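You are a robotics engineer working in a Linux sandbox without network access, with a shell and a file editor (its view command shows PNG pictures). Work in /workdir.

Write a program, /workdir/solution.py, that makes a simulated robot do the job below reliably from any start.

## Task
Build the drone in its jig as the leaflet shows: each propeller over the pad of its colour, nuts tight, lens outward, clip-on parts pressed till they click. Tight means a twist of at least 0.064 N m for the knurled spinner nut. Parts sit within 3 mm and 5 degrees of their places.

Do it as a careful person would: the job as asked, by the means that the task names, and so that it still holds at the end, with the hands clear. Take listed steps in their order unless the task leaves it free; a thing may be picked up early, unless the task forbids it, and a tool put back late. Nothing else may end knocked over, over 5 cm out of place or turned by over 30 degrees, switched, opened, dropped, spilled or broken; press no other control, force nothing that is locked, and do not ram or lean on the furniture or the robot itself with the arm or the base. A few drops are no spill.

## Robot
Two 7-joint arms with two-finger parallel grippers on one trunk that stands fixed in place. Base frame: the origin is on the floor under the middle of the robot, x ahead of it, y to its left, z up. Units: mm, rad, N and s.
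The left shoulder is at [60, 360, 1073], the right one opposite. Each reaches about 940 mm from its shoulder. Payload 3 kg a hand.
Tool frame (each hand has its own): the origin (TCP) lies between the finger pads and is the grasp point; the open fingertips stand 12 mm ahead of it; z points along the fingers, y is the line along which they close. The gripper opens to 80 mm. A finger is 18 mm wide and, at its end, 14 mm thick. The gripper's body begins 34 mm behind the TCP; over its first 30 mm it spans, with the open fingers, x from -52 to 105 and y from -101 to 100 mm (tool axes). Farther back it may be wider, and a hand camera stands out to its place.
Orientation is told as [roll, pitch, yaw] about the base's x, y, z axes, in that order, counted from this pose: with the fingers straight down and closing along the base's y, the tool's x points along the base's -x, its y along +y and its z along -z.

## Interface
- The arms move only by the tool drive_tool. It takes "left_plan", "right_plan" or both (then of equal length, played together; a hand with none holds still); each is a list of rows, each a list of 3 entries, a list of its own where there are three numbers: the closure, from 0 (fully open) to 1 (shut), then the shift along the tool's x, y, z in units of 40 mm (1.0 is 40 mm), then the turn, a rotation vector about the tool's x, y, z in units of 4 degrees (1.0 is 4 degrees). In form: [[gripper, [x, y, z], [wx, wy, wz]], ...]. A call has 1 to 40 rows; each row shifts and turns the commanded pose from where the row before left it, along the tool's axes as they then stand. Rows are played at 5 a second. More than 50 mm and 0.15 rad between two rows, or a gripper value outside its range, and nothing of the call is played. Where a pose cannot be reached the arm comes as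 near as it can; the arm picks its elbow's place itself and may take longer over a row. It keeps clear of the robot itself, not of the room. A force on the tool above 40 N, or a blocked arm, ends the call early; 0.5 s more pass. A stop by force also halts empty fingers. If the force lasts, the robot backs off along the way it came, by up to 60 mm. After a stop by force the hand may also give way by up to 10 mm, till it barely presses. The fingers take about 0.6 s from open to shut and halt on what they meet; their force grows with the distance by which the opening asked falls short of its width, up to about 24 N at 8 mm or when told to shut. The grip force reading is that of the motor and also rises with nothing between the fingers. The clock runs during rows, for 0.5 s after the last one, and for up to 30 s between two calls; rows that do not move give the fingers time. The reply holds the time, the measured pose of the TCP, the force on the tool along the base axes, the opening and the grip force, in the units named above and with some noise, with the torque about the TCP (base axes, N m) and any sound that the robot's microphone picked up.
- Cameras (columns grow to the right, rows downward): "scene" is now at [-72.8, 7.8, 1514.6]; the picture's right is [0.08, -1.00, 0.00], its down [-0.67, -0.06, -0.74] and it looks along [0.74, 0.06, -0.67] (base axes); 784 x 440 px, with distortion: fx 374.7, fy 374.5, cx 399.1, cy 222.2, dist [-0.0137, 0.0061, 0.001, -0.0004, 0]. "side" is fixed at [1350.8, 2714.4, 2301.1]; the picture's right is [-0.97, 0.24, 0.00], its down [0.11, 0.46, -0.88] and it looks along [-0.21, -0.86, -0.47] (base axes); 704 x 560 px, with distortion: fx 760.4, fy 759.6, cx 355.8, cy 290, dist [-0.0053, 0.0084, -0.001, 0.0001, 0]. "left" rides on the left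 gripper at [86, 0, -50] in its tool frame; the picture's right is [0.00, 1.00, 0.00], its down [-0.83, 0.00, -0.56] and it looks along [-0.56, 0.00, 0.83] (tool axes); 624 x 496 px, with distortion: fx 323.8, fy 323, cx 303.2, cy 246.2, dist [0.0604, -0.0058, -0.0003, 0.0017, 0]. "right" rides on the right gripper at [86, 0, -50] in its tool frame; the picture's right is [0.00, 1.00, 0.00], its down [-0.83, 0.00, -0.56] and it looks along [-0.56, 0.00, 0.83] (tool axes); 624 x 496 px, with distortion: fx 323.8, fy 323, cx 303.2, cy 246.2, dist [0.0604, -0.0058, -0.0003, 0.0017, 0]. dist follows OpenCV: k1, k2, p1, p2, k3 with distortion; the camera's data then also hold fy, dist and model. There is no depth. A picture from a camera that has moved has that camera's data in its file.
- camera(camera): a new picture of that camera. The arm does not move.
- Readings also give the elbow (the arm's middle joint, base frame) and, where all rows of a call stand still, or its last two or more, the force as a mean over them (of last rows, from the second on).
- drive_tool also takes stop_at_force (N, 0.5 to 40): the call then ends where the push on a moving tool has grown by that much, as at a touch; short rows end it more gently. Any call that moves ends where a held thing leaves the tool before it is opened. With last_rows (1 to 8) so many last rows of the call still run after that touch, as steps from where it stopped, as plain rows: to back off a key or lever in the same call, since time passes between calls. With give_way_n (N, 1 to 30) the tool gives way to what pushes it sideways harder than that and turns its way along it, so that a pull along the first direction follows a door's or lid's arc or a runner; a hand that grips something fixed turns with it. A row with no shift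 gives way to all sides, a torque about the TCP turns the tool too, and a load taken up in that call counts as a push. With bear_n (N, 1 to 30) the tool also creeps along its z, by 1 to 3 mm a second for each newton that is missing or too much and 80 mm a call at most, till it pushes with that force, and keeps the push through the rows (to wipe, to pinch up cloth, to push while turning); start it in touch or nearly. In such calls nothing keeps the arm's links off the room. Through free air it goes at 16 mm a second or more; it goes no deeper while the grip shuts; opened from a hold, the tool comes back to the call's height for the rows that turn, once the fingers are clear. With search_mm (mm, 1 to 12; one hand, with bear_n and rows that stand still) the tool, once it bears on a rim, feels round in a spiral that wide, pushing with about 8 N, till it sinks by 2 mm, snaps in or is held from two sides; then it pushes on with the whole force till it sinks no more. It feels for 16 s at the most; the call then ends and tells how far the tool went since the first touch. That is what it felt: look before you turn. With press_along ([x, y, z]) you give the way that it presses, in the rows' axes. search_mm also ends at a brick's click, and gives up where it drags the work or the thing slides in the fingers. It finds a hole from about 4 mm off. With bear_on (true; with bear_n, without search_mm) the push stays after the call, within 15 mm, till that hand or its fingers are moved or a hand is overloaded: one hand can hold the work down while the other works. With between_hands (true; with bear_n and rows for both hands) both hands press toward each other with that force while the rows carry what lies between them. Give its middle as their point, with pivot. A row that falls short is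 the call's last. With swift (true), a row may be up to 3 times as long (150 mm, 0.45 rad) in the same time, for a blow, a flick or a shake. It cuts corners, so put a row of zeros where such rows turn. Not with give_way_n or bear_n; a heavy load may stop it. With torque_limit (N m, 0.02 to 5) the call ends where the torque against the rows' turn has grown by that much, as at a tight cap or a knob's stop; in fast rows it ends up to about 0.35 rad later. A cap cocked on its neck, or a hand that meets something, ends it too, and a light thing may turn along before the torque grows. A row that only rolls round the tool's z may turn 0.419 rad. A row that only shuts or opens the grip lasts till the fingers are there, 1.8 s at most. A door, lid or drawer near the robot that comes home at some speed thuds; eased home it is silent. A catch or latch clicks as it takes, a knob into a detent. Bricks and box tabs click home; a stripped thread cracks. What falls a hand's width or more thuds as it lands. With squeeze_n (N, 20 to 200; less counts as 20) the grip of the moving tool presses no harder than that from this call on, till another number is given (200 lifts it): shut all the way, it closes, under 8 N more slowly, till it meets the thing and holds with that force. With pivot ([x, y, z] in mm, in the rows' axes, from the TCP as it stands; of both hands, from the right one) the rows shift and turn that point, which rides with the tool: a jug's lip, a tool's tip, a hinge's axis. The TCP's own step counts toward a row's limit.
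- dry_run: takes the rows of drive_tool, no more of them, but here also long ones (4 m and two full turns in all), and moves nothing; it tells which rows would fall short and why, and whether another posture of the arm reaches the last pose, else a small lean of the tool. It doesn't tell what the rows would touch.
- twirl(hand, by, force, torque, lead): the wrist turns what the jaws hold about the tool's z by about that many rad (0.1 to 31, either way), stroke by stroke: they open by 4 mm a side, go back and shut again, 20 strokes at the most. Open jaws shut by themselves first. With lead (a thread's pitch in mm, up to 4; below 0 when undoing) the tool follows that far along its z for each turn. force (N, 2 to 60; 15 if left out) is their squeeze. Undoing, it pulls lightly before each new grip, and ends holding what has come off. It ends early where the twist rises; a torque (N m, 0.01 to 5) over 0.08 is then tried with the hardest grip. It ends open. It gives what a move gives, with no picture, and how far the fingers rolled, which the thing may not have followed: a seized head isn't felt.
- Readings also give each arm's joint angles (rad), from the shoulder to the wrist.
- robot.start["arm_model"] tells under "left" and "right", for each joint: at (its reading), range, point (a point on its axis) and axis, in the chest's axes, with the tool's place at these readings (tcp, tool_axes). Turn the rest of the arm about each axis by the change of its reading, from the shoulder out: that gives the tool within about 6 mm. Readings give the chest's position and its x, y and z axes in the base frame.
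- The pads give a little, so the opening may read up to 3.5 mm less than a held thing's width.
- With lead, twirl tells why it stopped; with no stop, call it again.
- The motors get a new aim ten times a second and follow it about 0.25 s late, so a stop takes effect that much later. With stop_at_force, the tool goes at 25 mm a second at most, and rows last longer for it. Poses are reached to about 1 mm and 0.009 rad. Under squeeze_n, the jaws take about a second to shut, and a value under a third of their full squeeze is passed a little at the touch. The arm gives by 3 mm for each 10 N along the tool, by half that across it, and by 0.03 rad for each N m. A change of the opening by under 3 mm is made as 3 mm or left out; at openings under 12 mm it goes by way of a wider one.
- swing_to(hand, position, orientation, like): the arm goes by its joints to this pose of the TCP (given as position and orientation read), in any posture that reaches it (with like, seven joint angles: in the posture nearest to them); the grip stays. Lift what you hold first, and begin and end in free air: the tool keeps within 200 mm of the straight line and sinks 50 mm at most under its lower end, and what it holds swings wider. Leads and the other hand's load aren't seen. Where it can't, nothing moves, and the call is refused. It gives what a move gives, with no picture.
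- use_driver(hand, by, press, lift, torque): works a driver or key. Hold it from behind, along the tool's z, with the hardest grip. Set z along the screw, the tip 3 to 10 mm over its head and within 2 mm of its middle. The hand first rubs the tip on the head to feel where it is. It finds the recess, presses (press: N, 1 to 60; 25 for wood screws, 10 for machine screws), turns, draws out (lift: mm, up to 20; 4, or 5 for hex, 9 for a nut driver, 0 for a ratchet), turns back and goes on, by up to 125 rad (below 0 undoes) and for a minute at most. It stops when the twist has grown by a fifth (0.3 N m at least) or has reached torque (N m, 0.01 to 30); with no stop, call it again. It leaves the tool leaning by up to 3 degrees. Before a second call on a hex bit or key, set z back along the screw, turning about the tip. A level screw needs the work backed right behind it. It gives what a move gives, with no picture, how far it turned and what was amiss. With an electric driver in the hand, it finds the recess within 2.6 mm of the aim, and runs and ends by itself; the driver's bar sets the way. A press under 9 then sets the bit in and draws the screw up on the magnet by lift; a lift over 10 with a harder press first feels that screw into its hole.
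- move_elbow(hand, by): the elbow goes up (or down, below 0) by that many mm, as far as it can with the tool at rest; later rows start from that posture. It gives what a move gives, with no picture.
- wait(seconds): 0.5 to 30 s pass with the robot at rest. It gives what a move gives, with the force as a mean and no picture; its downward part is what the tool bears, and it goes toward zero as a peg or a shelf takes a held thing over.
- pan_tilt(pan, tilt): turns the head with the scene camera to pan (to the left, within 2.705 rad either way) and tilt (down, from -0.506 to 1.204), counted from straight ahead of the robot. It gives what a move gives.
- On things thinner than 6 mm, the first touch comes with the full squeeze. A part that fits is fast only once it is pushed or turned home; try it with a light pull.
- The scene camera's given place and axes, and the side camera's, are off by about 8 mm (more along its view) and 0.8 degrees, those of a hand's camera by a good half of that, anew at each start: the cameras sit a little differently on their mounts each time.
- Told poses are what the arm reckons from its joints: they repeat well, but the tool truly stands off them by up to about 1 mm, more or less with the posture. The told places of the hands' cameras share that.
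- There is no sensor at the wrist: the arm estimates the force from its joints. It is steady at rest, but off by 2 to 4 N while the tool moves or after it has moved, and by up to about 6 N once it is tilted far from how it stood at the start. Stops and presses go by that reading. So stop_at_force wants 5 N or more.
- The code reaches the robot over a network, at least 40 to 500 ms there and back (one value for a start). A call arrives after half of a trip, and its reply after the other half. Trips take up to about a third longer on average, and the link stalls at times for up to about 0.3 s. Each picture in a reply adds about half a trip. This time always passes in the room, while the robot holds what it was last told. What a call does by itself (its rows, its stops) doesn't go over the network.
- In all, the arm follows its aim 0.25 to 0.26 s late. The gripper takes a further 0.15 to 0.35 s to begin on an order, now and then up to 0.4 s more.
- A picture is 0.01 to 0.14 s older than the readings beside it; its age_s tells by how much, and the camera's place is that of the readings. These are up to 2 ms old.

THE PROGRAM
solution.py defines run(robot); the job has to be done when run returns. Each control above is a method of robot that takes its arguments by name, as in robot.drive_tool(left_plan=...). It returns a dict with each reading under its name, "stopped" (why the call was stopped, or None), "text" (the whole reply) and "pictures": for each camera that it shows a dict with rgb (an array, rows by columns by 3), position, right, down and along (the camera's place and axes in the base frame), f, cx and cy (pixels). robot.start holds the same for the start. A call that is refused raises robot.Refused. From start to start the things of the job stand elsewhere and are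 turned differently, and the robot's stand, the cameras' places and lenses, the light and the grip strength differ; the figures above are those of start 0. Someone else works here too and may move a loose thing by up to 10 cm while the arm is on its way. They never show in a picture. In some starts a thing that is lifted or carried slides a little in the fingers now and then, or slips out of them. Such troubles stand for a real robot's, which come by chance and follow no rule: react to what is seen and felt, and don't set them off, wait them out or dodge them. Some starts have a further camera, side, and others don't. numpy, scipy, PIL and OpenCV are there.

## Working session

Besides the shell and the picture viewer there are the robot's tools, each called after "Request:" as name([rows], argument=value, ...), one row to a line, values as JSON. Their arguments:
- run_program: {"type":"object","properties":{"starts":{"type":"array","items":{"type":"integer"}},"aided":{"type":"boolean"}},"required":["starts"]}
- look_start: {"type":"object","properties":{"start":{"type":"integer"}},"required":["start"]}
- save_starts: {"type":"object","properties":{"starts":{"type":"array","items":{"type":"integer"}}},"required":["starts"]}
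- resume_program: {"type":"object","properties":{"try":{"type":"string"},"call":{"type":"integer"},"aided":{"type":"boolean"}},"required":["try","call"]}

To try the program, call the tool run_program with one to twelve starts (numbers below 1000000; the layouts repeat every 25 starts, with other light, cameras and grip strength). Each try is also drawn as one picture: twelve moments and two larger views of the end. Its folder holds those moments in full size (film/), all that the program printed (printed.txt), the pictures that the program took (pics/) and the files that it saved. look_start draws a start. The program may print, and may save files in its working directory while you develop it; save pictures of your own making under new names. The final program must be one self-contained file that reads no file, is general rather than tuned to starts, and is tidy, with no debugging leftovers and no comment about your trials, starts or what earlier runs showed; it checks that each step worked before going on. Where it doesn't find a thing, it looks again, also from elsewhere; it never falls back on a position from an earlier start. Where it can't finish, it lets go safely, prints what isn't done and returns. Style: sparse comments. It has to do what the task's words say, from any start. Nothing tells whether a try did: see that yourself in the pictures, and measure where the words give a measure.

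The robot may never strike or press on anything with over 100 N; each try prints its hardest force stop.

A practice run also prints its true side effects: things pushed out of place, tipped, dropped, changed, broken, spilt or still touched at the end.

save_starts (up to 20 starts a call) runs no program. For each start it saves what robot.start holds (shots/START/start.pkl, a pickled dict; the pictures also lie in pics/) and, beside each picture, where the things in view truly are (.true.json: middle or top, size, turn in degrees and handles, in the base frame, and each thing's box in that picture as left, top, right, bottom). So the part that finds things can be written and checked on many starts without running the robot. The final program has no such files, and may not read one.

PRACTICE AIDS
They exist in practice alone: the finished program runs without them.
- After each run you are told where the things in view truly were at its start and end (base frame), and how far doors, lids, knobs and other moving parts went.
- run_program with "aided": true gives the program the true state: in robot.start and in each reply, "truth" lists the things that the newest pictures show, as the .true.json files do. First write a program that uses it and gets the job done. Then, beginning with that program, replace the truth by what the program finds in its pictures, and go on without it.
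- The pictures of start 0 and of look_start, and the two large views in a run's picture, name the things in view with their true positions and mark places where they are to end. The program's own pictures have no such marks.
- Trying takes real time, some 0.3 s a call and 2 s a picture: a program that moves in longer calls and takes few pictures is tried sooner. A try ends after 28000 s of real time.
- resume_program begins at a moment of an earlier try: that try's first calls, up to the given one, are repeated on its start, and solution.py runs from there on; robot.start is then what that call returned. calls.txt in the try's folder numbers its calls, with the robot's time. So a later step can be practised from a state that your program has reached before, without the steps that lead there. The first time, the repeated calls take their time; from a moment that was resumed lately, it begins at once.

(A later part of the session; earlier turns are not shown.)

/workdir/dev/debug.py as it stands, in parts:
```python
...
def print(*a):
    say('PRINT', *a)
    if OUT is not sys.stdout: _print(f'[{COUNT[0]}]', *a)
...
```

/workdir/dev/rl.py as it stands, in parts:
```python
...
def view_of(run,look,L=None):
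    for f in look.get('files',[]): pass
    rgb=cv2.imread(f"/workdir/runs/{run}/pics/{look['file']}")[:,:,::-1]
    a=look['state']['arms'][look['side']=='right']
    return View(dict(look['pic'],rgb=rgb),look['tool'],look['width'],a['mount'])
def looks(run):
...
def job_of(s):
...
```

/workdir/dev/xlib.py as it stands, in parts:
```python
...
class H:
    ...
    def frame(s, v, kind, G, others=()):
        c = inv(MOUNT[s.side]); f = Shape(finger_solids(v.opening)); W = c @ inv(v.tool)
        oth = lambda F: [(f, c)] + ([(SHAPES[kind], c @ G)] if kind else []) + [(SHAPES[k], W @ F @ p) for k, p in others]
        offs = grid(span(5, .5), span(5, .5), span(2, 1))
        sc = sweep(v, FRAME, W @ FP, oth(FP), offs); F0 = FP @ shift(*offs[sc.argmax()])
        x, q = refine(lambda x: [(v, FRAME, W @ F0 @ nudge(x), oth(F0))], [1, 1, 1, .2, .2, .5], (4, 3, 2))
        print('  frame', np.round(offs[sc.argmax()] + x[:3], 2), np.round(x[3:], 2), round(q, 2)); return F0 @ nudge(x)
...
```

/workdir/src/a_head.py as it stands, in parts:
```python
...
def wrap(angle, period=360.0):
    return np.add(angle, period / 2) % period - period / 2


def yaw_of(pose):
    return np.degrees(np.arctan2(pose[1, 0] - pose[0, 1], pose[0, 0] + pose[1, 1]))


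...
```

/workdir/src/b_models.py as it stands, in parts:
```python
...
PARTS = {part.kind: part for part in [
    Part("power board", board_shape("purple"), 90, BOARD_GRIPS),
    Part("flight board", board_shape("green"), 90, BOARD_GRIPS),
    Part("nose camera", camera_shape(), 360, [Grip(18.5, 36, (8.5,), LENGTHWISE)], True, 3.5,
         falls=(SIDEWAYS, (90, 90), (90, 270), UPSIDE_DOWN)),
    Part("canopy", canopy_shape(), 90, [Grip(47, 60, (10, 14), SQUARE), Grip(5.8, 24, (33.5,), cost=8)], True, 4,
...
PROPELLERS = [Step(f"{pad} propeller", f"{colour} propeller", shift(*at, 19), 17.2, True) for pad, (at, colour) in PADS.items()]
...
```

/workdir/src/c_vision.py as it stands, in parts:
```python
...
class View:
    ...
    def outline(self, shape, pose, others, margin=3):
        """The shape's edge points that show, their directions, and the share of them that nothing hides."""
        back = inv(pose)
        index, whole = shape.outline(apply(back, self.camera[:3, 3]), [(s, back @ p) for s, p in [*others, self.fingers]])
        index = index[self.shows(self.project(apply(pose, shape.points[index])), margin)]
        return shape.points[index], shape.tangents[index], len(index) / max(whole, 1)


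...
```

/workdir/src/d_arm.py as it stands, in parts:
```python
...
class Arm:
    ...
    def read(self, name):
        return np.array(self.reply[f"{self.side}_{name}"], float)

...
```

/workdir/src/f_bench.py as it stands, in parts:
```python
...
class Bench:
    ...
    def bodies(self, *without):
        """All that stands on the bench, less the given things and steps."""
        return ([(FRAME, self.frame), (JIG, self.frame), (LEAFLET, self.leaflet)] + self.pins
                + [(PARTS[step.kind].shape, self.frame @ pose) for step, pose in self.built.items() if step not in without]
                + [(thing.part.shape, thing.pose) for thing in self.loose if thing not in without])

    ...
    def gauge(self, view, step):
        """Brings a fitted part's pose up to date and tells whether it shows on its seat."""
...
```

Request:
run_program(starts=[26,27,28,29,30,31,32,33,34,35,36,37])

```text
start 26: the program ran to its end; ended at 1539 s after 645 calls; force stops 0; side effects: none; picture: runs/022_start26/film.png
truly, at the start (base frame, mm): motor middle [687.0, -115.0, 757.0], turned -92.0 degrees; propeller middle [601.0, 400.0, 760.0], turned -88.0 degrees; motor middle [685.0, -180.0, 757.0], turned -92.0 degrees; propeller middle [671.0, 402.0, 760.0], turned -88.0 degrees; motor middle [752.0, -117.0, 757.0], turned -92.0 degrees; propeller middle [741.0, 405.0, 760.0], turned -88.0 degrees; motor middle [750.0, -182.0, 757.0], turned -92.0 degrees; propeller middle [811.0, 407.0, 760.0], turned -88.0 degrees; power board middle [827.0, -119.0, 752.0], turned -92.0 degrees; flight board middle [825.0, -194.0, 752.0], turned -92.0 degrees; knurled spinner nut middle [605.0, 298.0, 758.0], turned -88.0 degrees; knurled spinner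 nut middle [675.0, 300.0, 758.0], turned -88.0 degrees; knurled spinner nut middle [745.0, 303.0, 758.0], turned -88.0 degrees; knurled spinner nut middle [815.0, 305.0, 758.0], turned -88.0 degrees; nose camera middle [684.0, -250.0, 758.0], turned -92.0 degrees; canopy middle [912.0, -124.0, 767.0], turned -92.0 degrees
truly, at the end (base frame, mm): motor middle [856.0, 156.0, 791.0], turned -124.0 degrees; propeller middle [686.0, 157.0, 805.0], turned 91.0 degrees; motor middle [685.0, -33.0, 791.0], turned -83.0 degrees; propeller middle [685.0, -32.0, 805.0], turned -92.0 degrees; motor middle [686.0, 157.0, 791.0], turned -81.0 degrees; propeller middle [855.0, 157.0, 805.0], turned 93.0 degrees; motor middle [855.0, -33.0, 791.0], turned -50.0 degrees; propeller middle [855.0, -33.0, 805.0], turned 93.0 degrees; knurled spinner nut middle [855.0, -33.0, 821.0], turned -130.0 degrees; knurled spinner nut middle [685.0, -33.0, 821.0], turned -129.0 degrees; knurled spinner nut middle [856.0, 157.0, 821.0], turned 172.0 degrees; knurled spinner nut middle [686.0, 157.0, 821.0], turned -126.0 degrees; nose camera middle [700.0, 62.0, 793.0], turned -90.0 degrees; canopy middle [754.0, 62.0, 802.0], turned -90.0 degrees; flight battery middle [820.0, 62.0, 796.0], turned -90.0 degrees; position puck middle [754.0, 62.0, 821.0], turned -42.0 degrees
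[144] the battery is not where it was.
[392] the far left propeller has turned.
[643] The drone is built.

start 27: the program ran to its end; ended at 1561 s after 652 calls; force stops 0; side effects: none; picture: runs/022_start27/film.png
truly, at the start (base frame, mm): motor middle [634.0, -124.0, 757.0], turned -91.0 degrees; propeller middle [660.0, 403.0, 760.0], turned -92.0 degrees; motor middle [633.0, -189.0, 757.0], turned -91.0 degrees; propeller middle [730.0, 401.0, 760.0], turned -92.0 degrees; motor middle [699.0, -125.0, 757.0], turned -91.0 degrees; propeller middle [800.0, 399.0, 760.0], turned -92.0 degrees; motor middle [698.0, -190.0, 757.0], turned -91.0 degrees; propeller middle [870.0, 397.0, 760.0], turned -92.0 degrees; power board middle [774.0, -126.0, 752.0], turned -91.0 degrees; flight board middle [772.0, -201.0, 752.0], turned -91.0 degrees; knurled spinner nut middle [656.0, 301.0, 758.0], turned -92.0 degrees; knurled spinner nut middle [726.0, 299.0, 758.0], turned -92.0 degrees; knurled spinner nut middle [796.0, 297.0, 758.0], turned -92.0 degrees; knurled spinner nut middle [866.0, 295.0, 758.0], turned -92.0 degrees; nose camera middle [632.0, -259.0, 758.0], turned -91.0 degrees; canopy middle [859.0, -130.0, 767.0], turned -91.0 degrees
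truly, at the end (base frame, mm): motor middle [685.0, -32.0, 791.0], turned -79.0 degrees; propeller middle [854.0, -33.0, 805.0], turned 92.0 degrees; motor middle [855.0, 158.0, 791.0], turned -59.0 degrees; propeller middle [685.0, -32.0, 805.0], turned -68.0 degrees; motor middle [686.0, 158.0, 791.0], turned -81.0 degrees; propeller middle [855.0, 157.0, 805.0], turned 94.0 degrees; motor middle [854.0, -32.0, 791.0], turned -31.0 degrees; propeller middle [685.0, 158.0, 805.0], turned -89.0 degrees; knurled spinner nut middle [855.0, 157.0, 821.0], turned 168.0 degrees; knurled spinner nut middle [855.0, -33.0, 821.0], turned -162.0 degrees; knurled spinner nut middle [685.0, -32.0, 821.0], turned -149.0 degrees; knurled spinner nut middle [685.0, 158.0, 821.0], turned -102.0 degrees; nose camera middle [699.0, 63.0, 793.0], turned -90.0 degrees; canopy middle [754.0, 63.0, 802.0], turned -90.0 degrees; flight battery middle [820.0, 62.0, 796.0], turned -91.0 degrees; position puck middle [754.0, 63.0, 821.0], turned -31.0 degrees
[208] the left arm was stopped: stopped in row 3 (left hand): the held thing left the tool; the commanded pose is now the measured one.
[223] the left arm was stopped: stopped in row 3 (left hand): the held thing left the tool; the commanded pose is now the measured one.
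[567] the near left propeller has turned.
[650] The drone is built.

start 28: the program ran to its end; ended at 1714 s after 652 calls; force stops 0; side effects: none; picture: runs/022_start28/film.png
truly, at the start (base frame, mm): motor middle [657.0, -111.0, 757.0], turned -94.0 degrees; propeller middle [639.0, 359.0, 760.0], turned -81.0 degrees; motor middle [652.0, -176.0, 757.0], turned -94.0 degrees; propeller middle [708.0, 370.0, 760.0], turned -81.0 degrees; motor middle [722.0, -116.0, 757.0], turned -94.0 degrees; propeller middle [777.0, 381.0, 760.0], turned -81.0 degrees; motor middle [717.0, -180.0, 757.0], turned -94.0 degrees; propeller middle [846.0, 392.0, 760.0], turned -81.0 degrees; power board middle [796.0, -121.0, 752.0], turned -94.0 degrees; flight board middle [791.0, -196.0, 752.0], turned -94.0 degrees; knurled spinner nut middle [655.0, 258.0, 758.0], turned -81.0 degrees; knurled spinner nut middle [724.0, 269.0, 758.0], turned -81.0 degrees; knurled spinner nut middle [793.0, 280.0, 758.0], turned -81.0 degrees; knurled spinner nut middle [863.0, 291.0, 758.0], turned -81.0 degrees; nose camera middle [647.0, -245.0, 758.0], turned -94.0 degrees; canopy middle [881.0, -130.0, 767.0], turned -94.0 degrees
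truly, at the end (base frame, mm): motor middle [686.0, 158.0, 791.0], turned -125.0 degrees; propeller middle [854.0, -33.0, 805.0], turned 90.0 degrees; motor middle [856.0, 157.0, 791.0], turned -62.0 degrees; propeller middle [684.0, -33.0, 805.0], turned -92.0 degrees; motor middle [684.0, -32.0, 791.0], turned -47.0 degrees; propeller middle [855.0, 156.0, 805.0], turned 91.0 degrees; motor middle [855.0, -34.0, 791.0], turned -34.0 degrees; propeller middle [686.0, 157.0, 805.0], turned 95.0 degrees; knurled spinner nut middle [684.0, -32.0, 821.0], turned 169.0 degrees; knurled spinner nut middle [854.0, -33.0, 821.0], turned 29.0 degrees; knurled spinner nut middle [855.0, 157.0, 821.0], turned 169.0 degrees; knurled spinner nut middle [685.0, 158.0, 821.0], turned -43.0 degrees; nose camera middle [699.0, 62.0, 793.0], turned -90.0 degrees; canopy middle [754.0, 62.0, 802.0], turned -91.0 degrees; flight battery middle [820.0, 62.0, 796.0], turned -90.0 degrees; position puck middle [754.0, 62.0, 821.0], turned -34.0 degrees
[49] the flight board is not where it was.
[269] the left arm was stopped: stopped in row 3 (left hand): the held thing left the tool; the commanded pose is now the measured one.
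[650] The drone is built.

start 29: the program ran to its end; ended at 1728 s after 753 calls; force stops 0; side effects: none; picture: runs/022_start29/film.png
truly, at the start (base frame, mm): motor middle [598.0, -158.0, 757.0], turned -90.0 degrees; propeller middle [610.0, 333.0, 760.0], turned -87.0 degrees; motor middle [598.0, -223.0, 757.0], turned -90.0 degrees; propeller middle [680.0, 336.0, 760.0], turned -87.0 degrees; motor middle [663.0, -158.0, 757.0], turned -90.0 degrees; propeller middle [749.0, 340.0, 760.0], turned -87.0 degrees; motor middle [663.0, -223.0, 757.0], turned -90.0 degrees; propeller middle [819.0, 344.0, 760.0], turned -87.0 degrees; power board middle [738.0, -158.0, 752.0], turned -90.0 degrees; flight board middle [738.0, -233.0, 752.0], turned -90.0 degrees; knurled spinner nut middle [615.0, 231.0, 758.0], turned -87.0 degrees; knurled spinner nut middle [685.0, 235.0, 758.0], turned -87.0 degrees; knurled spinner nut middle [755.0, 238.0, 758.0], turned -87.0 degrees; knurled spinner nut middle [825.0, 242.0, 758.0], turned -87.0 degrees; nose camera middle [598.0, -293.0, 758.0], turned -90.0 degrees; canopy middle [823.0, -161.0, 767.0], turned -90.0 degrees
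truly, at the end (base frame, mm): motor middle [684.0, -32.0, 791.0], turned -80.0 degrees; propeller middle [854.0, -34.0, 805.0], turned 93.0 degrees; motor middle [856.0, 157.0, 791.0], turned 84.0 degrees; propeller middle [684.0, -32.0, 805.0], turned -91.0 degrees; motor middle [854.0, -34.0, 791.0], turned -14.0 degrees; propeller middle [856.0, 157.0, 805.0], turned -92.0 degrees; motor middle [686.0, 158.0, 791.0], turned -13.0 degrees; propeller middle [686.0, 158.0, 805.0], turned 87.0 degrees; power board middle [754.0, 62.0, 786.0], turned -91.0 degrees; flight board middle [754.0, 62.0, 794.0], turned -91.0 degrees; knurled spinner nut middle [854.0, -33.0, 821.0], turned -77.0 degrees; knurled spinner nut middle [686.0, 158.0, 821.0], turned -160.0 degrees; knurled spinner nut middle [684.0, -32.0, 821.0], turned 173.0 degrees; knurled spinner nut middle [856.0, 157.0, 821.0], turned -28.0 degrees; nose camera middle [699.0, 63.0, 793.0], turned -91.0 degrees; canopy middle [754.0, 62.0, 802.0], turned -91.0 degrees
[92] the right arm was stopped: stopped in row 4 (right hand): the held thing left the tool; the commanded pose is now the measured one.
[168] the left arm was stopped: stopped in row 11 (left hand): the held thing left the tool; the commanded pose is now the measured one.
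[279] the right arm was stopped: stopped in row 3 (right hand): the held thing left the tool; the commanded pose is now the measured one.
[714] the right arm was stopped: stopped in row 7 (right hand): the held thing left the tool; the commanded pose is now the measured one.
[751] The drone is built.

start 30: the program ran to its end; ended at 1392 s after 620 calls; force stops 0; side effects: none; picture: runs/022_start30/film.png
truly, at the start (base frame, mm): motor middle [651.0, -131.0, 757.0], turned -96.0 degrees; propeller middle [637.0, 399.0, 760.0], turned -102.0 degrees; motor middle [644.0, -196.0, 757.0], turned -96.0 degrees; propeller middle [706.0, 384.0, 760.0], turned -102.0 degrees; motor middle [715.0, -138.0, 757.0], turned -96.0 degrees; propeller middle [774.0, 369.0, 760.0], turned -102.0 degrees; motor middle [708.0, -203.0, 757.0], turned -96.0 degrees; propeller middle [842.0, 354.0, 760.0], turned -102.0 degrees; power board middle [790.0, -146.0, 752.0], turned -96.0 degrees; flight board middle [782.0, -221.0, 752.0], turned -96.0 degrees; knurled spinner nut middle [615.0, 300.0, 758.0], turned -102.0 degrees; knurled spinner nut middle [684.0, 285.0, 758.0], turned -102.0 degrees; knurled spinner nut middle [752.0, 270.0, 758.0], turned -102.0 degrees; knurled spinner nut middle [820.0, 255.0, 758.0], turned -102.0 degrees; nose camera middle [636.0, -265.0, 758.0], turned -96.0 degrees; canopy middle [874.0, -159.0, 767.0], turned -96.0 degrees
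truly, at the end (base frame, mm): motor middle [685.0, 158.0, 791.0], turned -124.0 degrees; propeller middle [856.0, -32.0, 805.0], turned 92.0 degrees; motor middle [855.0, 158.0, 791.0], turned -68.0 degrees; propeller middle [686.0, -33.0, 805.0], turned -92.0 degrees; motor middle [856.0, -32.0, 791.0], turned -36.0 degrees; propeller middle [855.0, 158.0, 805.0], turned -94.0 degrees; motor middle [686.0, -33.0, 791.0], turned -78.0 degrees; propeller middle [685.0, 158.0, 805.0], turned 91.0 degrees; knurled spinner nut middle [856.0, -32.0, 821.0], turned -152.0 degrees; knurled spinner nut middle [686.0, -33.0, 821.0], turned -151.0 degrees; knurled spinner nut middle [855.0, 158.0, 821.0], turned -142.0 degrees; knurled spinner nut middle [685.0, 157.0, 821.0], turned 178.0 degrees; nose camera middle [700.0, 62.0, 793.0], turned -90.0 degrees; canopy middle [754.0, 62.0, 802.0], turned -90.0 degrees; flight battery middle [820.0, 63.0, 796.0], turned -90.0 degrees; position puck middle [754.0, 62.0, 821.0], turned -27.0 degrees
[618] The drone is built.

start 31: the program ran to its end; ended at 1694 s after 710 calls; force stops 0; side effects: none; picture: runs/022_start31/film.png
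truly, at the start (base frame, mm): motor middle [593.0, -98.0, 757.0], turned -91.0 degrees; propeller middle [684.0, 405.0, 760.0], turned -93.0 degrees; motor middle [592.0, -163.0, 757.0], turned -91.0 degrees; propeller middle [754.0, 401.0, 760.0], turned -93.0 degrees; motor middle [658.0, -99.0, 757.0], turned -91.0 degrees; propeller middle [824.0, 398.0, 760.0], turned -93.0 degrees; motor middle [657.0, -164.0, 757.0], turned -91.0 degrees; propeller middle [894.0, 395.0, 760.0], turned -93.0 degrees; power board middle [733.0, -100.0, 752.0], turned -91.0 degrees; flight board middle [732.0, -175.0, 752.0], turned -91.0 degrees; knurled spinner nut middle [679.0, 303.0, 758.0], turned -93.0 degrees; knurled spinner nut middle [749.0, 300.0, 758.0], turned -93.0 degrees; knurled spinner nut middle [819.0, 296.0, 758.0], turned -93.0 degrees; knurled spinner nut middle [889.0, 293.0, 758.0], turned -93.0 degrees; nose camera middle [591.0, -233.0, 758.0], turned -91.0 degrees; canopy middle [818.0, -104.0, 767.0], turned -91.0 degrees
truly, at the end (base frame, mm): motor middle [854.0, -33.0, 791.0], turned -58.0 degrees; propeller middle [854.0, -33.0, 805.0], turned 91.0 degrees; motor middle [855.0, 157.0, 791.0], turned -60.0 degrees; propeller middle [684.0, -31.0, 805.0], turned -92.0 degrees; motor middle [685.0, 158.0, 791.0], turned -125.0 degrees; propeller middle [856.0, 157.0, 805.0], turned 92.0 degrees; motor middle [684.0, -31.0, 791.0], turned -93.0 degrees; propeller middle [686.0, 158.0, 805.0], turned -90.0 degrees; knurled spinner nut middle [854.0, -33.0, 821.0], turned 18.0 degrees; knurled spinner nut middle [855.0, 157.0, 821.0], turned -164.0 degrees; knurled spinner nut middle [684.0, -32.0, 821.0], turned 157.0 degrees; knurled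 spinner nut middle [685.0, 158.0, 821.0], turned -84.0 degrees; nose camera middle [699.0, 63.0, 793.0], turned -90.0 degrees; canopy middle [754.0, 63.0, 802.0], turned -90.0 degrees; flight battery middle [820.0, 62.0, 796.0], turned 90.0 degrees; position puck middle [754.0, 63.0, 821.0], turned -21.0 degrees
[127] the battery is not where it was.
[229] the far right motor does not go on.
[248] the motor is not where it was.
[603] the near left propeller has turned.
[708] The drone is built.

start 32: the program ran to its end; ended at 1682 s after 678 calls; force stops 0; side effects: none; picture: runs/022_start32/film.png
truly, at the start (base frame, mm): motor middle [610.0, -148.0, 757.0], turned -88.0 degrees; propeller middle [643.0, 334.0, 760.0], turned -87.0 degrees; motor middle [613.0, -213.0, 757.0], turned -88.0 degrees; propeller middle [712.0, 337.0, 760.0], turned -87.0 degrees; motor middle [675.0, -145.0, 757.0], turned -88.0 degrees; propeller middle [782.0, 340.0, 760.0], turned -87.0 degrees; motor middle [678.0, -210.0, 757.0], turned -88.0 degrees; propeller middle [852.0, 343.0, 760.0], turned -87.0 degrees; power board middle [750.0, -142.0, 752.0], turned -88.0 degrees; flight board middle [753.0, -217.0, 752.0], turned -88.0 degrees; knurled spinner nut middle [647.0, 232.0, 758.0], turned -87.0 degrees; knurled spinner nut middle [717.0, 235.0, 758.0], turned -87.0 degrees; knurled spinner nut middle [787.0, 238.0, 758.0], turned -87.0 degrees; knurled spinner nut middle [857.0, 241.0, 758.0], turned -87.0 degrees; nose camera middle [616.0, -283.0, 758.0], turned -88.0 degrees; canopy middle [835.0, -141.0, 767.0], turned -88.0 degrees
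truly, at the end (base frame, mm): motor middle [855.0, -34.0, 791.0], turned 33.0 degrees; propeller middle [855.0, -34.0, 805.0], turned 92.0 degrees; motor middle [856.0, 157.0, 791.0], turned -47.0 degrees; propeller middle [685.0, -32.0, 805.0], turned -93.0 degrees; motor middle [686.0, 158.0, 791.0], turned -58.0 degrees; propeller middle [856.0, 156.0, 805.0], turned -96.0 degrees; motor middle [685.0, -32.0, 791.0], turned -69.0 degrees; propeller middle [686.0, 157.0, 805.0], turned 90.0 degrees; knurled spinner nut middle [685.0, -33.0, 821.0], turned 12.0 degrees; knurled spinner nut middle [856.0, 157.0, 821.0], turned 43.0 degrees; knurled spinner nut middle [855.0, -33.0, 821.0], turned -48.0 degrees; knurled spinner nut middle [686.0, 157.0, 821.0], turned 13.0 degrees; nose camera middle [700.0, 62.0, 793.0], turned -90.0 degrees; canopy middle [754.0, 62.0, 802.0], turned -90.0 degrees; flight battery middle [820.0, 62.0, 796.0], turned 90.0 degrees; position puck middle [754.0, 62.0, 821.0], turned -16.0 degrees
[143] the battery is not where it was.
[443] the far left propeller has turned.
[676] The drone is built.

start 33: the program ran to its end; ended at 1484 s after 657 calls; force stops 0; side effects: none; picture: runs/022_start33/film.png
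truly, at the start (base frame, mm): motor middle [634.0, -143.0, 757.0], turned -87.0 degrees; propeller middle [678.0, 381.0, 760.0], turned -96.0 degrees; motor middle [638.0, -208.0, 757.0], turned -87.0 degrees; propeller middle [747.0, 374.0, 760.0], turned -96.0 degrees; motor middle [699.0, -140.0, 757.0], turned -87.0 degrees; propeller middle [817.0, 366.0, 760.0], turned -96.0 degrees; motor middle [702.0, -205.0, 757.0], turned -87.0 degrees; propeller middle [886.0, 358.0, 760.0], turned -96.0 degrees; power board middle [774.0, -135.0, 752.0], turned -87.0 degrees; flight board middle [778.0, -210.0, 752.0], turned -87.0 degrees; knurled spinner nut middle [667.0, 280.0, 758.0], turned -96.0 degrees; knurled spinner nut middle [736.0, 272.0, 758.0], turned -96.0 degrees; knurled spinner nut middle [806.0, 265.0, 758.0], turned -96.0 degrees; knurled spinner nut middle [875.0, 257.0, 758.0], turned -96.0 degrees; nose camera middle [642.0, -278.0, 758.0], turned -87.0 degrees; canopy middle [859.0, -134.0, 767.0], turned -87.0 degrees
truly, at the end (base frame, mm): motor middle [854.0, -34.0, 791.0], turned 34.0 degrees; propeller middle [854.0, -34.0, 805.0], turned 91.0 degrees; motor middle [855.0, 157.0, 791.0], turned -53.0 degrees; propeller middle [684.0, -32.0, 805.0], turned -93.0 degrees; motor middle [686.0, 158.0, 791.0], turned -48.0 degrees; propeller middle [855.0, 157.0, 805.0], turned 87.0 degrees; motor middle [684.0, -32.0, 791.0], turned -67.0 degrees; propeller middle [686.0, 158.0, 805.0], turned -90.0 degrees; knurled spinner nut middle [856.0, 157.0, 821.0], turned 136.0 degrees; knurled spinner nut middle [854.0, -33.0, 821.0], turned 151.0 degrees; knurled spinner nut middle [684.0, -32.0, 821.0], turned -177.0 degrees; knurled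 spinner nut middle [686.0, 158.0, 821.0], turned -7.0 degrees; nose camera middle [699.0, 63.0, 793.0], turned -90.0 degrees; canopy middle [754.0, 62.0, 802.0], turned -90.0 degrees; flight battery middle [820.0, 62.0, 797.0], turned -91.0 degrees; position puck middle [754.0, 62.0, 821.0], turned -27.0 degrees
[49] the flight board is not where it was.
[125] the right arm was stopped: stopped in row 6 (right hand): the held thing left the tool; the commanded pose is now the measured one.
[411] the far left propeller has turned.
[655] The drone is built.

start 34: the program ran to its end; ended at 1505 s after 651 calls; force stops 0; side effects: none; picture: runs/022_start34/film.png
truly, at the start (base frame, mm): motor middle [679.0, -130.0, 757.0], turned -97.0 degrees; propeller middle [618.0, 332.0, 760.0], turned -84.0 degrees; motor middle [671.0, -194.0, 757.0], turned -97.0 degrees; propeller middle [687.0, 339.0, 760.0], turned -84.0 degrees; motor middle [743.0, -138.0, 757.0], turned -97.0 degrees; propeller middle [757.0, 346.0, 760.0], turned -84.0 degrees; motor middle [735.0, -203.0, 757.0], turned -97.0 degrees; propeller middle [827.0, 353.0, 760.0], turned -84.0 degrees; power board middle [818.0, -148.0, 752.0], turned -97.0 degrees; flight board middle [808.0, -222.0, 752.0], turned -97.0 degrees; knurled spinner nut middle [628.0, 230.0, 758.0], turned -84.0 degrees; knurled spinner nut middle [697.0, 237.0, 758.0], turned -84.0 degrees; knurled spinner nut middle [767.0, 244.0, 758.0], turned -84.0 degrees; knurled spinner nut middle [837.0, 251.0, 758.0], turned -84.0 degrees; nose camera middle [662.0, -264.0, 758.0], turned -97.0 degrees; canopy middle [902.0, -162.0, 767.0], turned -97.0 degrees
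truly, at the end (base frame, mm): motor middle [856.0, 157.0, 791.0], turned -44.0 degrees; propeller middle [856.0, -33.0, 805.0], turned 90.0 degrees; motor middle [686.0, 157.0, 791.0], turned -59.0 degrees; propeller middle [686.0, -33.0, 805.0], turned -93.0 degrees; motor middle [856.0, -33.0, 791.0], turned -47.0 degrees; propeller middle [855.0, 157.0, 805.0], turned -93.0 degrees; motor middle [686.0, -33.0, 791.0], turned -79.0 degrees; propeller middle [686.0, 157.0, 805.0], turned 91.0 degrees; knurled spinner nut middle [686.0, 157.0, 821.0], turned 126.0 degrees; knurled spinner nut middle [856.0, -33.0, 821.0], turned -14.0 degrees; knurled spinner nut middle [856.0, 157.0, 821.0], turned 176.0 degrees; knurled spinner nut middle [686.0, -33.0, 821.0], turned -174.0 degrees; nose camera middle [700.0, 62.0, 793.0], turned -90.0 degrees; canopy middle [755.0, 62.0, 802.0], turned -90.0 degrees; flight battery middle [820.0, 62.0, 796.0], turned -90.0 degrees; position puck middle [755.0, 62.0, 821.0], turned -37.0 degrees
[388] the far left propeller has turned.
[552] the frame does not show where it was.
[649] The drone is built.

start 35: the program ran to its end; ended at 1550 s after 599 calls; force stops 0; side effects: none; picture: runs/022_start35/film.png
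truly, at the start (base frame, mm): motor middle [655.0, -139.0, 757.0], turned -93.0 degrees; propeller middle [678.0, 342.0, 760.0], turned -94.0 degrees; motor middle [652.0, -204.0, 757.0], turned -93.0 degrees; propeller middle [748.0, 337.0, 760.0], turned -94.0 degrees; motor middle [720.0, -142.0, 757.0], turned -93.0 degrees; propeller middle [818.0, 333.0, 760.0], turned -94.0 degrees; motor middle [717.0, -207.0, 757.0], turned -93.0 degrees; propeller middle [888.0, 328.0, 760.0], turned -94.0 degrees; power board middle [795.0, -146.0, 752.0], turned -93.0 degrees; flight board middle [791.0, -221.0, 752.0], turned -93.0 degrees; knurled spinner nut middle [671.0, 240.0, 758.0], turned -94.0 degrees; knurled spinner nut middle [741.0, 235.0, 758.0], turned -94.0 degrees; knurled spinner nut middle [811.0, 231.0, 758.0], turned -94.0 degrees; knurled spinner nut middle [881.0, 226.0, 758.0], turned -94.0 degrees; nose camera middle [649.0, -274.0, 758.0], turned -93.0 degrees; canopy middle [879.0, -153.0, 767.0], turned -93.0 degrees
truly, at the end (base frame, mm): motor middle [856.0, -33.0, 791.0], turned 15.0 degrees; propeller middle [856.0, -33.0, 805.0], turned 91.0 degrees; motor middle [856.0, 157.0, 791.0], turned -53.0 degrees; propeller middle [686.0, -33.0, 805.0], turned -93.0 degrees; motor middle [686.0, 157.0, 791.0], turned -67.0 degrees; propeller middle [856.0, 157.0, 805.0], turned -92.0 degrees; motor middle [686.0, -33.0, 791.0], turned -74.0 degrees; propeller middle [685.0, 157.0, 805.0], turned -89.0 degrees; knurled spinner nut middle [856.0, 157.0, 821.0], turned 6.0 degrees; knurled spinner nut middle [855.0, -33.0, 821.0], turned -24.0 degrees; knurled spinner nut middle [685.0, -33.0, 821.0], turned 166.0 degrees; knurled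 spinner nut middle [686.0, 157.0, 821.0], turned -3.0 degrees; nose camera middle [700.0, 62.0, 793.0], turned -90.0 degrees; canopy middle [754.0, 62.0, 802.0], turned -90.0 degrees; flight battery middle [820.0, 62.0, 797.0], turned -90.0 degrees; position puck middle [754.0, 62.0, 821.0], turned -34.0 degrees
[597] The drone is built.

start 36: the program ran to its end; ended at 1405 s after 615 calls; force stops 0; side effects: none; picture: runs/022_start36/film.png
truly, at the start (base frame, mm): motor middle [693.0, -151.0, 757.0], turned -88.0 degrees; propeller middle [616.0, 393.0, 760.0], turned -87.0 degrees; motor middle [696.0, -216.0, 757.0], turned -88.0 degrees; propeller middle [686.0, 396.0, 760.0], turned -87.0 degrees; motor middle [758.0, -148.0, 757.0], turned -88.0 degrees; propeller middle [756.0, 400.0, 760.0], turned -87.0 degrees; motor middle [761.0, -213.0, 757.0], turned -88.0 degrees; propeller middle [826.0, 403.0, 760.0], turned -87.0 degrees; power board middle [833.0, -145.0, 752.0], turned -88.0 degrees; flight board middle [836.0, -220.0, 752.0], turned -88.0 degrees; knurled spinner nut middle [621.0, 291.0, 758.0], turned -87.0 degrees; knurled spinner nut middle [691.0, 295.0, 758.0], turned -87.0 degrees; knurled spinner nut middle [761.0, 298.0, 758.0], turned -87.0 degrees; knurled spinner nut middle [831.0, 302.0, 758.0], turned -87.0 degrees; nose camera middle [699.0, -285.0, 758.0], turned -88.0 degrees; canopy middle [918.0, -145.0, 767.0], turned -88.0 degrees
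truly, at the end (base frame, mm): motor middle [856.0, 157.0, 791.0], turned -48.0 degrees; propeller middle [855.0, -33.0, 805.0], turned 90.0 degrees; motor middle [686.0, -33.0, 791.0], turned -68.0 degrees; propeller middle [686.0, -33.0, 805.0], turned -93.0 degrees; motor middle [855.0, -33.0, 791.0], turned -38.0 degrees; propeller middle [856.0, 157.0, 805.0], turned 93.0 degrees; motor middle [686.0, 157.0, 791.0], turned -67.0 degrees; propeller middle [685.0, 157.0, 805.0], turned 90.0 degrees; power board middle [754.0, 63.0, 786.0], turned -90.0 degrees; flight board middle [754.0, 63.0, 794.0], turned -90.0 degrees; knurled spinner nut middle [855.0, -33.0, 821.0], turned -141.0 degrees; knurled spinner nut middle [856.0, 157.0, 821.0], turned 173.0 degrees; knurled spinner nut middle [685.0, -33.0, 821.0], turned -177.0 degrees; knurled spinner nut middle [686.0, 157.0, 821.0], turned -118.0 degrees; nose camera middle [700.0, 62.0, 793.0], turned -90.0 degrees; canopy middle [754.0, 62.0, 802.0], turned -90.0 degrees
[613] The drone is built.

start 37: the program ran to its end; ended at 1429 s after 632 calls; force stops 0; side effects: none; picture: runs/022_start37/film.png
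truly, at the start (base frame, mm): motor middle [631.0, -147.0, 757.0], turned -87.0 degrees; propeller middle [673.0, 355.0, 760.0], turned -87.0 degrees; motor middle [634.0, -211.0, 757.0], turned -87.0 degrees; propeller middle [743.0, 360.0, 760.0], turned -87.0 degrees; motor middle [695.0, -143.0, 757.0], turned -87.0 degrees; propeller middle [813.0, 364.0, 760.0], turned -87.0 degrees; motor middle [699.0, -208.0, 757.0], turned -87.0 degrees; propeller middle [883.0, 368.0, 760.0], turned -87.0 degrees; power board middle [770.0, -138.0, 752.0], turned -87.0 degrees; flight board middle [775.0, -213.0, 752.0], turned -87.0 degrees; knurled spinner nut middle [679.0, 254.0, 758.0], turned -87.0 degrees; knurled spinner nut middle [749.0, 258.0, 758.0], turned -87.0 degrees; knurled spinner nut middle [819.0, 262.0, 758.0], turned -87.0 degrees; knurled spinner nut middle [889.0, 266.0, 758.0], turned -87.0 degrees; nose camera middle [639.0, -281.0, 758.0], turned -87.0 degrees; canopy middle [855.0, -137.0, 767.0], turned -87.0 degrees
truly, at the end (base frame, mm): motor middle [685.0, -32.0, 791.0], turned -77.0 degrees; propeller middle [855.0, -32.0, 805.0], turned 91.0 degrees; motor middle [856.0, 157.0, 791.0], turned -48.0 degrees; propeller middle [685.0, -32.0, 805.0], turned -94.0 degrees; motor middle [855.0, -32.0, 791.0], turned -17.0 degrees; propeller middle [856.0, 157.0, 805.0], turned 85.0 degrees; motor middle [685.0, 158.0, 791.0], turned -17.0 degrees; propeller middle [685.0, 158.0, 805.0], turned -89.0 degrees; knurled spinner nut middle [855.0, -33.0, 821.0], turned -28.0 degrees; knurled spinner nut middle [685.0, -32.0, 821.0], turned -167.0 degrees; knurled spinner nut middle [856.0, 157.0, 821.0], turned -167.0 degrees; knurled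 spinner nut middle [686.0, 158.0, 821.0], turned -9.0 degrees; nose camera middle [700.0, 63.0, 793.0], turned -90.0 degrees; canopy middle [754.0, 62.0, 802.0], turned -90.0 degrees; flight battery middle [820.0, 62.0, 796.0], turned -91.0 degrees; position puck middle [754.0, 62.0, 821.0], turned -16.0 degrees
[630] The drone is built.
```

```bash
cd /workdir; cp -r src old/src_022; grep -h 'ELBOW' runs/022_start*/log.txt | head; echo; grep -n 'near right propeller\|== tighten\|== install antenna\|sweep\|hold_down\|PRINT' runs/022_start27/log.txt | tail -42 | cut -c1-200
```

```text
[ 613   1495]   ELBOW left [-1.05  0.32  0.81  2.12 -0.31  0.82 -2.67] [-1.05  0.32  0.81  2.12 -0.31  0.82 -2.67]
[ 201    330]   ELBOW right [-0.86  0.28  0.61  2.12 -0.22  0.8  -2.73] [-0.86  0.28  0.61  2.12 -0.22  0.8  -2.73]
[ 627   1525]   ELBOW left [-1.07  0.33  0.83  2.11 -0.34  0.83 -2.65] [-1.07  0.33  0.83  2.11 -0.34  0.83 -2.65]
[ 228    422]   ELBOW right [-0.89  0.28  0.64  2.11 -0.24  0.81 -2.73] [-0.89  0.28  0.64  2.11 -0.24  0.81 -2.73]
[ 422    742]   ELBOW left [-0.95  0.29  0.71  2.12 -0.26  0.82 -2.71] [-0.95  0.29  0.71  2.12 -0.26  0.82 -2.71]
[ 538   1087]   ELBOW left [-0.85  0.28  0.6   2.12 -0.21  0.81 -2.74] [-0.85  0.28  0.6   2.12 -0.21  0.81 -2.74]
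[ 658   1588]   ELBOW left [-1.07  0.33  0.83  2.11 -0.33  0.83 -2.66] [-1.07  0.33  0.83  2.11 -0.33  0.83 -2.66]
[ 706   1663]   ELBOW left [-1.25  0.43  1.03  2.09 -0.48  0.87 -2.56] [-1.25  0.43  1.03  2.09 -0.48  0.87 -2.56]
[ 202    308]   ELBOW right [-0.94  0.29  0.69  2.12 -0.26  0.81 -2.71] [-0.94  0.29  0.69  2.12 -0.26  0.81 -2.71]
[ 588   1353]   ELBOW left [-0.94  0.28  0.69  2.13 -0.24  0.79 -2.71] [-0.94  0.28  0.69  2.13 -0.24  0.79 -2.71]

99:[ 208    343] PRINT the left arm was stopped: stopped in row 3 (left hand): the held thing left the tool; the commanded pose is now the measured one.
106:[ 223    380] PRINT the left arm was stopped: stopped in row 3 (left hand): the held thing left the tool; the commanded pose is now the measured one.
139:[ 281    480] == install near right propeller real 616 cpu 47
148:[ 297    506]   gauge near right propeller [ -0.28   0.09  -0.34   0.     0.   -30.2 ] 0.64
206:[ 382    631] == tighten far left nut real 831 cpu 55
207:[ 382    631]   sweep -60.2 ('left', array([806.85, 146.21, 811.56]), 'az-30 t8 W665 b44 r-196 s3', array([831.64, 199.37, 811.56]))
234:[ 437    881] == tighten far right nut real 1575 cpu 62
235:[ 437    881]   sweep -59.6 ('left', array([806.43, -41.85, 809.26]), 'az-30 t21 W699 b36 r-183 s1', array([831.01,  10.89, 809.26]))
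263:[ 514   1203] == tighten near right nut real 2630 cpu 68
264:[ 514   1203]   sweep 30.2 ('right', array([731.29, -18.17, 813.84]), 'az30 t0 W667 b54 r-183 s0', array([707.28,  10.32, 813.84]))
266:[ 521   1217]   gauge near right propeller [-0.65  0.52 -0.68  0.    0.   19.38] 0.55
267:[ 521   1217]   sweep -19.4 ('right', array([727.08, -52.58, 813.05]), 'az-30 t0 W649 b50 r-125 s0', array([705.75, -72.76, 813.05]))
269:[ 528   1231]   gauge near right propeller [ 0.98 -0.84  0.95  0.    0.    0.55] 0.51
273:[ 532   1244]   gauge near right propeller [-0.69  0.03 -0.16  0.    0.    0.16] 0.63
276:[ 534   1247]   gauge near right propeller [-0.34  0.46 -0.62  0.    0.    0.19] 0.62
279:[ 537   1262]   gauge near right propeller [ 0.13 -0.06 -0.55  0.    0.    0.35] 0.65
282:[ 540   1277]   gauge near right propeller [ 0.05 -0.13 -0.4   0.    0.    0.36] 0.72
289:[ 550   1324] == tighten near left nut real 2922 cpu 73
290:[ 550   1324]   sweep -49.7 ('left', array([732.45, 158.72, 812.29]), 'az-30 t0 W616 b45 r-193 s0', array([706.87, 115.27, 812.29]))
303:[ 567   1373] PRINT the near left propeller has turned.
305:[ 568   1376]   sweep -4.1 ('left', array([721.27, 125.49, 812.95]), 'az-30 t0 W616 b45 r-190 s0', array([707.51, 116.06, 812.95]))
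325:[ 595   1470] == install antenna real 3252 cpu 79
332:[ 613   1503]   hold_down right az-100 t30 W581 b31 r-96 s51 sep [23.1] w 14.9 lag 2.4 [-3.3  0.5  4.5]
350:[ 650   1554] PRINT The drone is built.
```

View /workdir/runs/022_start27/film.png

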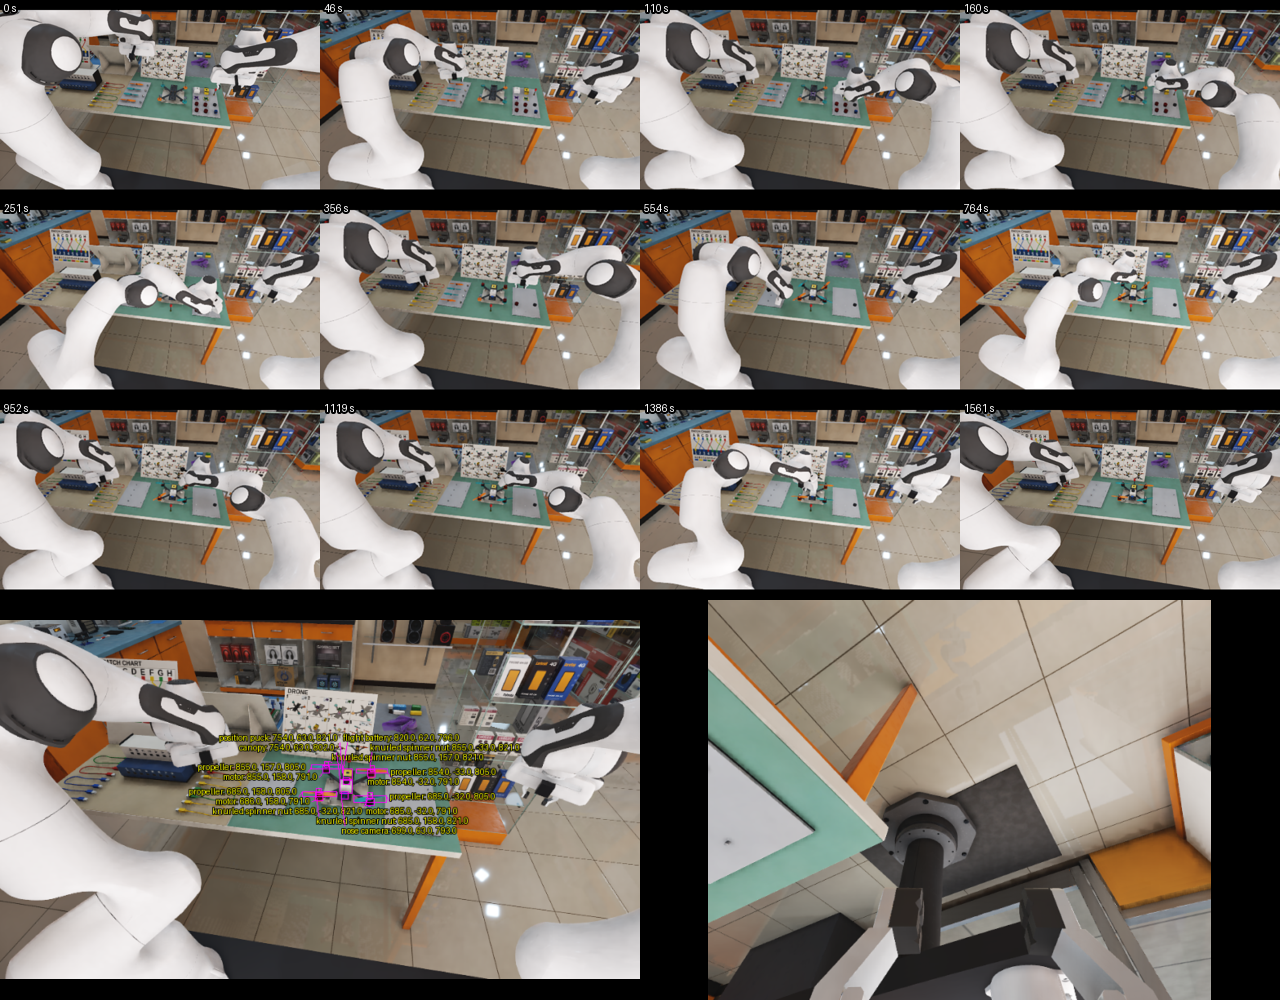

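```bash
cd /workdir && export OMP_NUM_THREADS=1 && cat > dev/t25.py <<'E'
exec(open('/workdir/dev/rl.py').read())
import sys
run=sys.argv[1]; L=looks(run)
for l in L:
    if l['call']<int(sys.argv[2]): continue
    j=job_of(l['state']); v=view_of(run,l); out=[]
    for st in PROPELLERS:
        if st not in j.built: out.append('      -     '); continue
        shown=v.outline(PARTS[st.kind].shape,j.frame@j.built[st],j.bodies(st))
        ok=len(shown[0])>60 and j.gauge(v,st)
        out.append(f"{wrap(yaw_of(j.built[st]),180):6.1f}/{len(shown[0]):3d}  " if ok else '      ?     ')
    print(l['call'],l['side'][0],l['why'][:10].ljust(10),*out)
E
python3 dev/t25.py 022_start27 535; sed -n 325,345p runs/022_start27/log.txt | cut -c1-220
```

```text
537 l read_rise        ?            ?         0.5/192         ?     
540 l read_rise        ?            ?         0.1/182         ?     
543 l read_rise        ?            ?         0.5/181         ?     
546 l read_rise        ?            ?         0.2/178         ?     
549 l read_rise        ?            ?         0.2/172         ?     
558 l confirm          ?            ?            ?         0.7/199  
562 l read_rise     4.2/ 67         ?            ?         0.7/208  
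564 l read_rise        ?            ?            ?         0.9/204  
567 l read_rise        ?            ?            ?         4.1/192  
576 l confirm          ?            ?            ?         0.5/206  
580 l read_rise     4.0/ 67         ?            ?         0.7/214  
582 l read_rise        ?            ?            ?         0.8/189  
585 l read_rise        ?            ?            ?         1.0/173  
588 l read_rise        ?            ?            ?         0.7/176  
591 l read_rise        ?            ?            ?         0.7/198  
594 l read_rise        ?            ?            ?         0.8/190  
598 l take             ?            ?         0.4/102      0.7/155  
604 l sight_load    4.1/190      1.9/183         ?            ?     
626 l confirm       4.5/208      2.3/209         ?            ?     
630 r take             ?            ?            ?            ?     
636 r sight_load       ?         2.0/ 82     23.9/107      0.9/172  
650 r confirm       4.2/ 62      1.9/ 94     21.6/132      0.7/162  
[ 595   1470] == install antenna real 3252 cpu 79
[ 595   1470]  take antenna left cost 10.4 w15.7 [610.87  63.62 743.11] az20 t27 W514 b23 r-78 s61 -> az-20 t27 W691 b29 r-180 s0
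[ 602   1485]   took w 14.9 grip 43.0
[ 604   1489]   load [-0.36  0.23  0.04  0.14  0.36  0.  ] [0.96, 0.96]
[ 604   1489]   frame [770.33  62.36 781.29] -0.45 [0.72, 0.72]
[ 604   1489]   sight [-0.44  0.43 20.01  0.31  0.07  0.13] F [-0.6 -0.2  0.4] w 14.9
[ 607   1493]   lower True off [0.35 0.22 1.58] F [-0.6  0.   4.6]
[ 613   1503]   hold_down right az-100 t30 W581 b31 r-96 s51 sep [23.1] w 14.9 lag 2.4 [-3.3  0.5  4.5]
[ 618   1507]     ! drive_tool None snap
[ 623   1517]   press True 828.8/4 846.5/8 846.4/10 846.4/12 846.3/14 845.4/16 845.4/1 828.8/2
[ 626   1520]   frame [770.2   62.72 781.64] -0.25 [0.75, 0.75]
[ 626   1520]   gauge antenna [  0.21  -0.06   0.62   0.     0.   -19.99] 0.54
[ 626   1520] == install puck real 3409 cpu 80
[ 626   1520]  take puck right cost 8.7 w25.8 [ 711.71 -260.93  748.51] az-40 t15 W557 b24 r-105 s29 -> az20 t15 W678 b40 r-165 s5
[ 627   1525]   ELBOW left [-1.07  0.33  0.83  2.11 -0.34  0.83 -2.65] [-1.07  0.33  0.83  2.11 -0.34  0.83 -2.65]
[ 630   1530]   follow puck [ 711.71 -260.93  748.51] [-0.09 -0.47 -0.04 -0.    0.    0.24] 0.7 
[ 634   1535]   took w 24.8 grip 43.4
[ 636   1539]   load [ 0.02  0.17 -0.32  0.04 -0.03 -0.  ] [0.81, 0.8]
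[ 636   1539]   frame [769.63  63.06 782.2 ] -0.12 [0.79, 0.79]
[ 636   1539]   sight [-0.5   1.2  16.52  0.1  -0.21 -0.07] F [-0.8  0.1  0.8] w 24.8
[ 639   1543]   lower True off [-0.2   0.16  1.45] F [ 0.6 -1.   3.2]
```

```bash
cd /workdir && cat dev/ex23.py | cut -c1-200; ls dev | tr '\n' ' '; grep -l 'b64encode' dev/* ; cat dev/resume.py 2>/dev/null
```

```text
# coned strokes on the near left nut in some starts, then a twirl on it
_plan_strokes = plan_strokes
FORCE = [False]
def plan_strokes(arms, relief, seat, grip):
    r = _plan_strokes(arms, relief, seat, grip)
    if FORCE[0] and np.linalg.norm(seat[:2, 3] - (JOB[0].frame @ NUTS[3].seat)[:2, 3]) < 5:
        az = np.linspace(20, -60, 11); tilt = 28
        c = effort(arms[0], relief, np.array([seat @ turn(z=a) @ pinch(grip.floors[0], tilt) for a in az]), finger_points(grip.width, grip.opening))
        say('  forced', c)
        if c.max() < STRAINED: return arms[0], tilt, az
    return r
_run0 = _run
def _run(robot):
    FORCE[0] = int(robot.start['pictures']['left']['rgb'].sum()) % 2 == 0
    _run0(robot)
    job = JOB[0]; step = NUTS[3]; arm = job.arms[0]; grip = PARTS['nut'].grips[0]
    if FORCE[0] and step in job.built:
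        poses = np.array([job.frame @ step.seat @ turn(z=a) @ pinch(grip.floors[0], 0) for a in ROUND])
        c = effort(arm, job.relief(step), poses, finger_points(grip.width, grip.opening)) + .1 * abs(Posture(1, poses).roll + 50)
        arm.grip(grip.opening); job.travel(arm, raised(poses[c.argmin()], 26)); arm.move(poses[c.argmin()], step=8)
        r = robot.twirl(hand='left', by=1.5, force=20, torque=0.07, lead=0.8); arm.reply = r; arm.aim = arm.pose
        say('TWIRL', r['stopped'], r['text'][:400])
        arm.grip(30); arm.move(raised(arm.aim, 40)); job.park(arm)
P_frame.pkl P_frame2.pkl P_frame3.pkl P_frame4.pkl P_frame5.pkl base.py cal0.pkl col.py col2.py debug.py dims.py dims2.py ex1.py ex10.py ex11.py ex12.py ex13.py ex2.py ex20.py ex21.py ex22.py ex23.py ex3.py ex4.py ex5.py ex6.py ex7.py ex8.py ex9.py fit_fing.py fit_frame.py fit_nut.py fit_parts.py geo.py h1.py h2.py h3.py h4.py h5.py h6.py h7.py h8.py lay.pkl lib.py mk.sh mock.py mont.py p1.py p2.py p3.py rl.py show.py sub.py t1.py t10.py t11.py t12.py t13.py t14.py t15.py t16.py t17.py t18.py t19.py t2.py t20.py t21.py t22.py t23.py t24.py t25.py t3.py t4.py t5.py t6.py t7.py t8.py t9.py v1.py v2.py v3.py v4.py v5.py xlib.py 
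```

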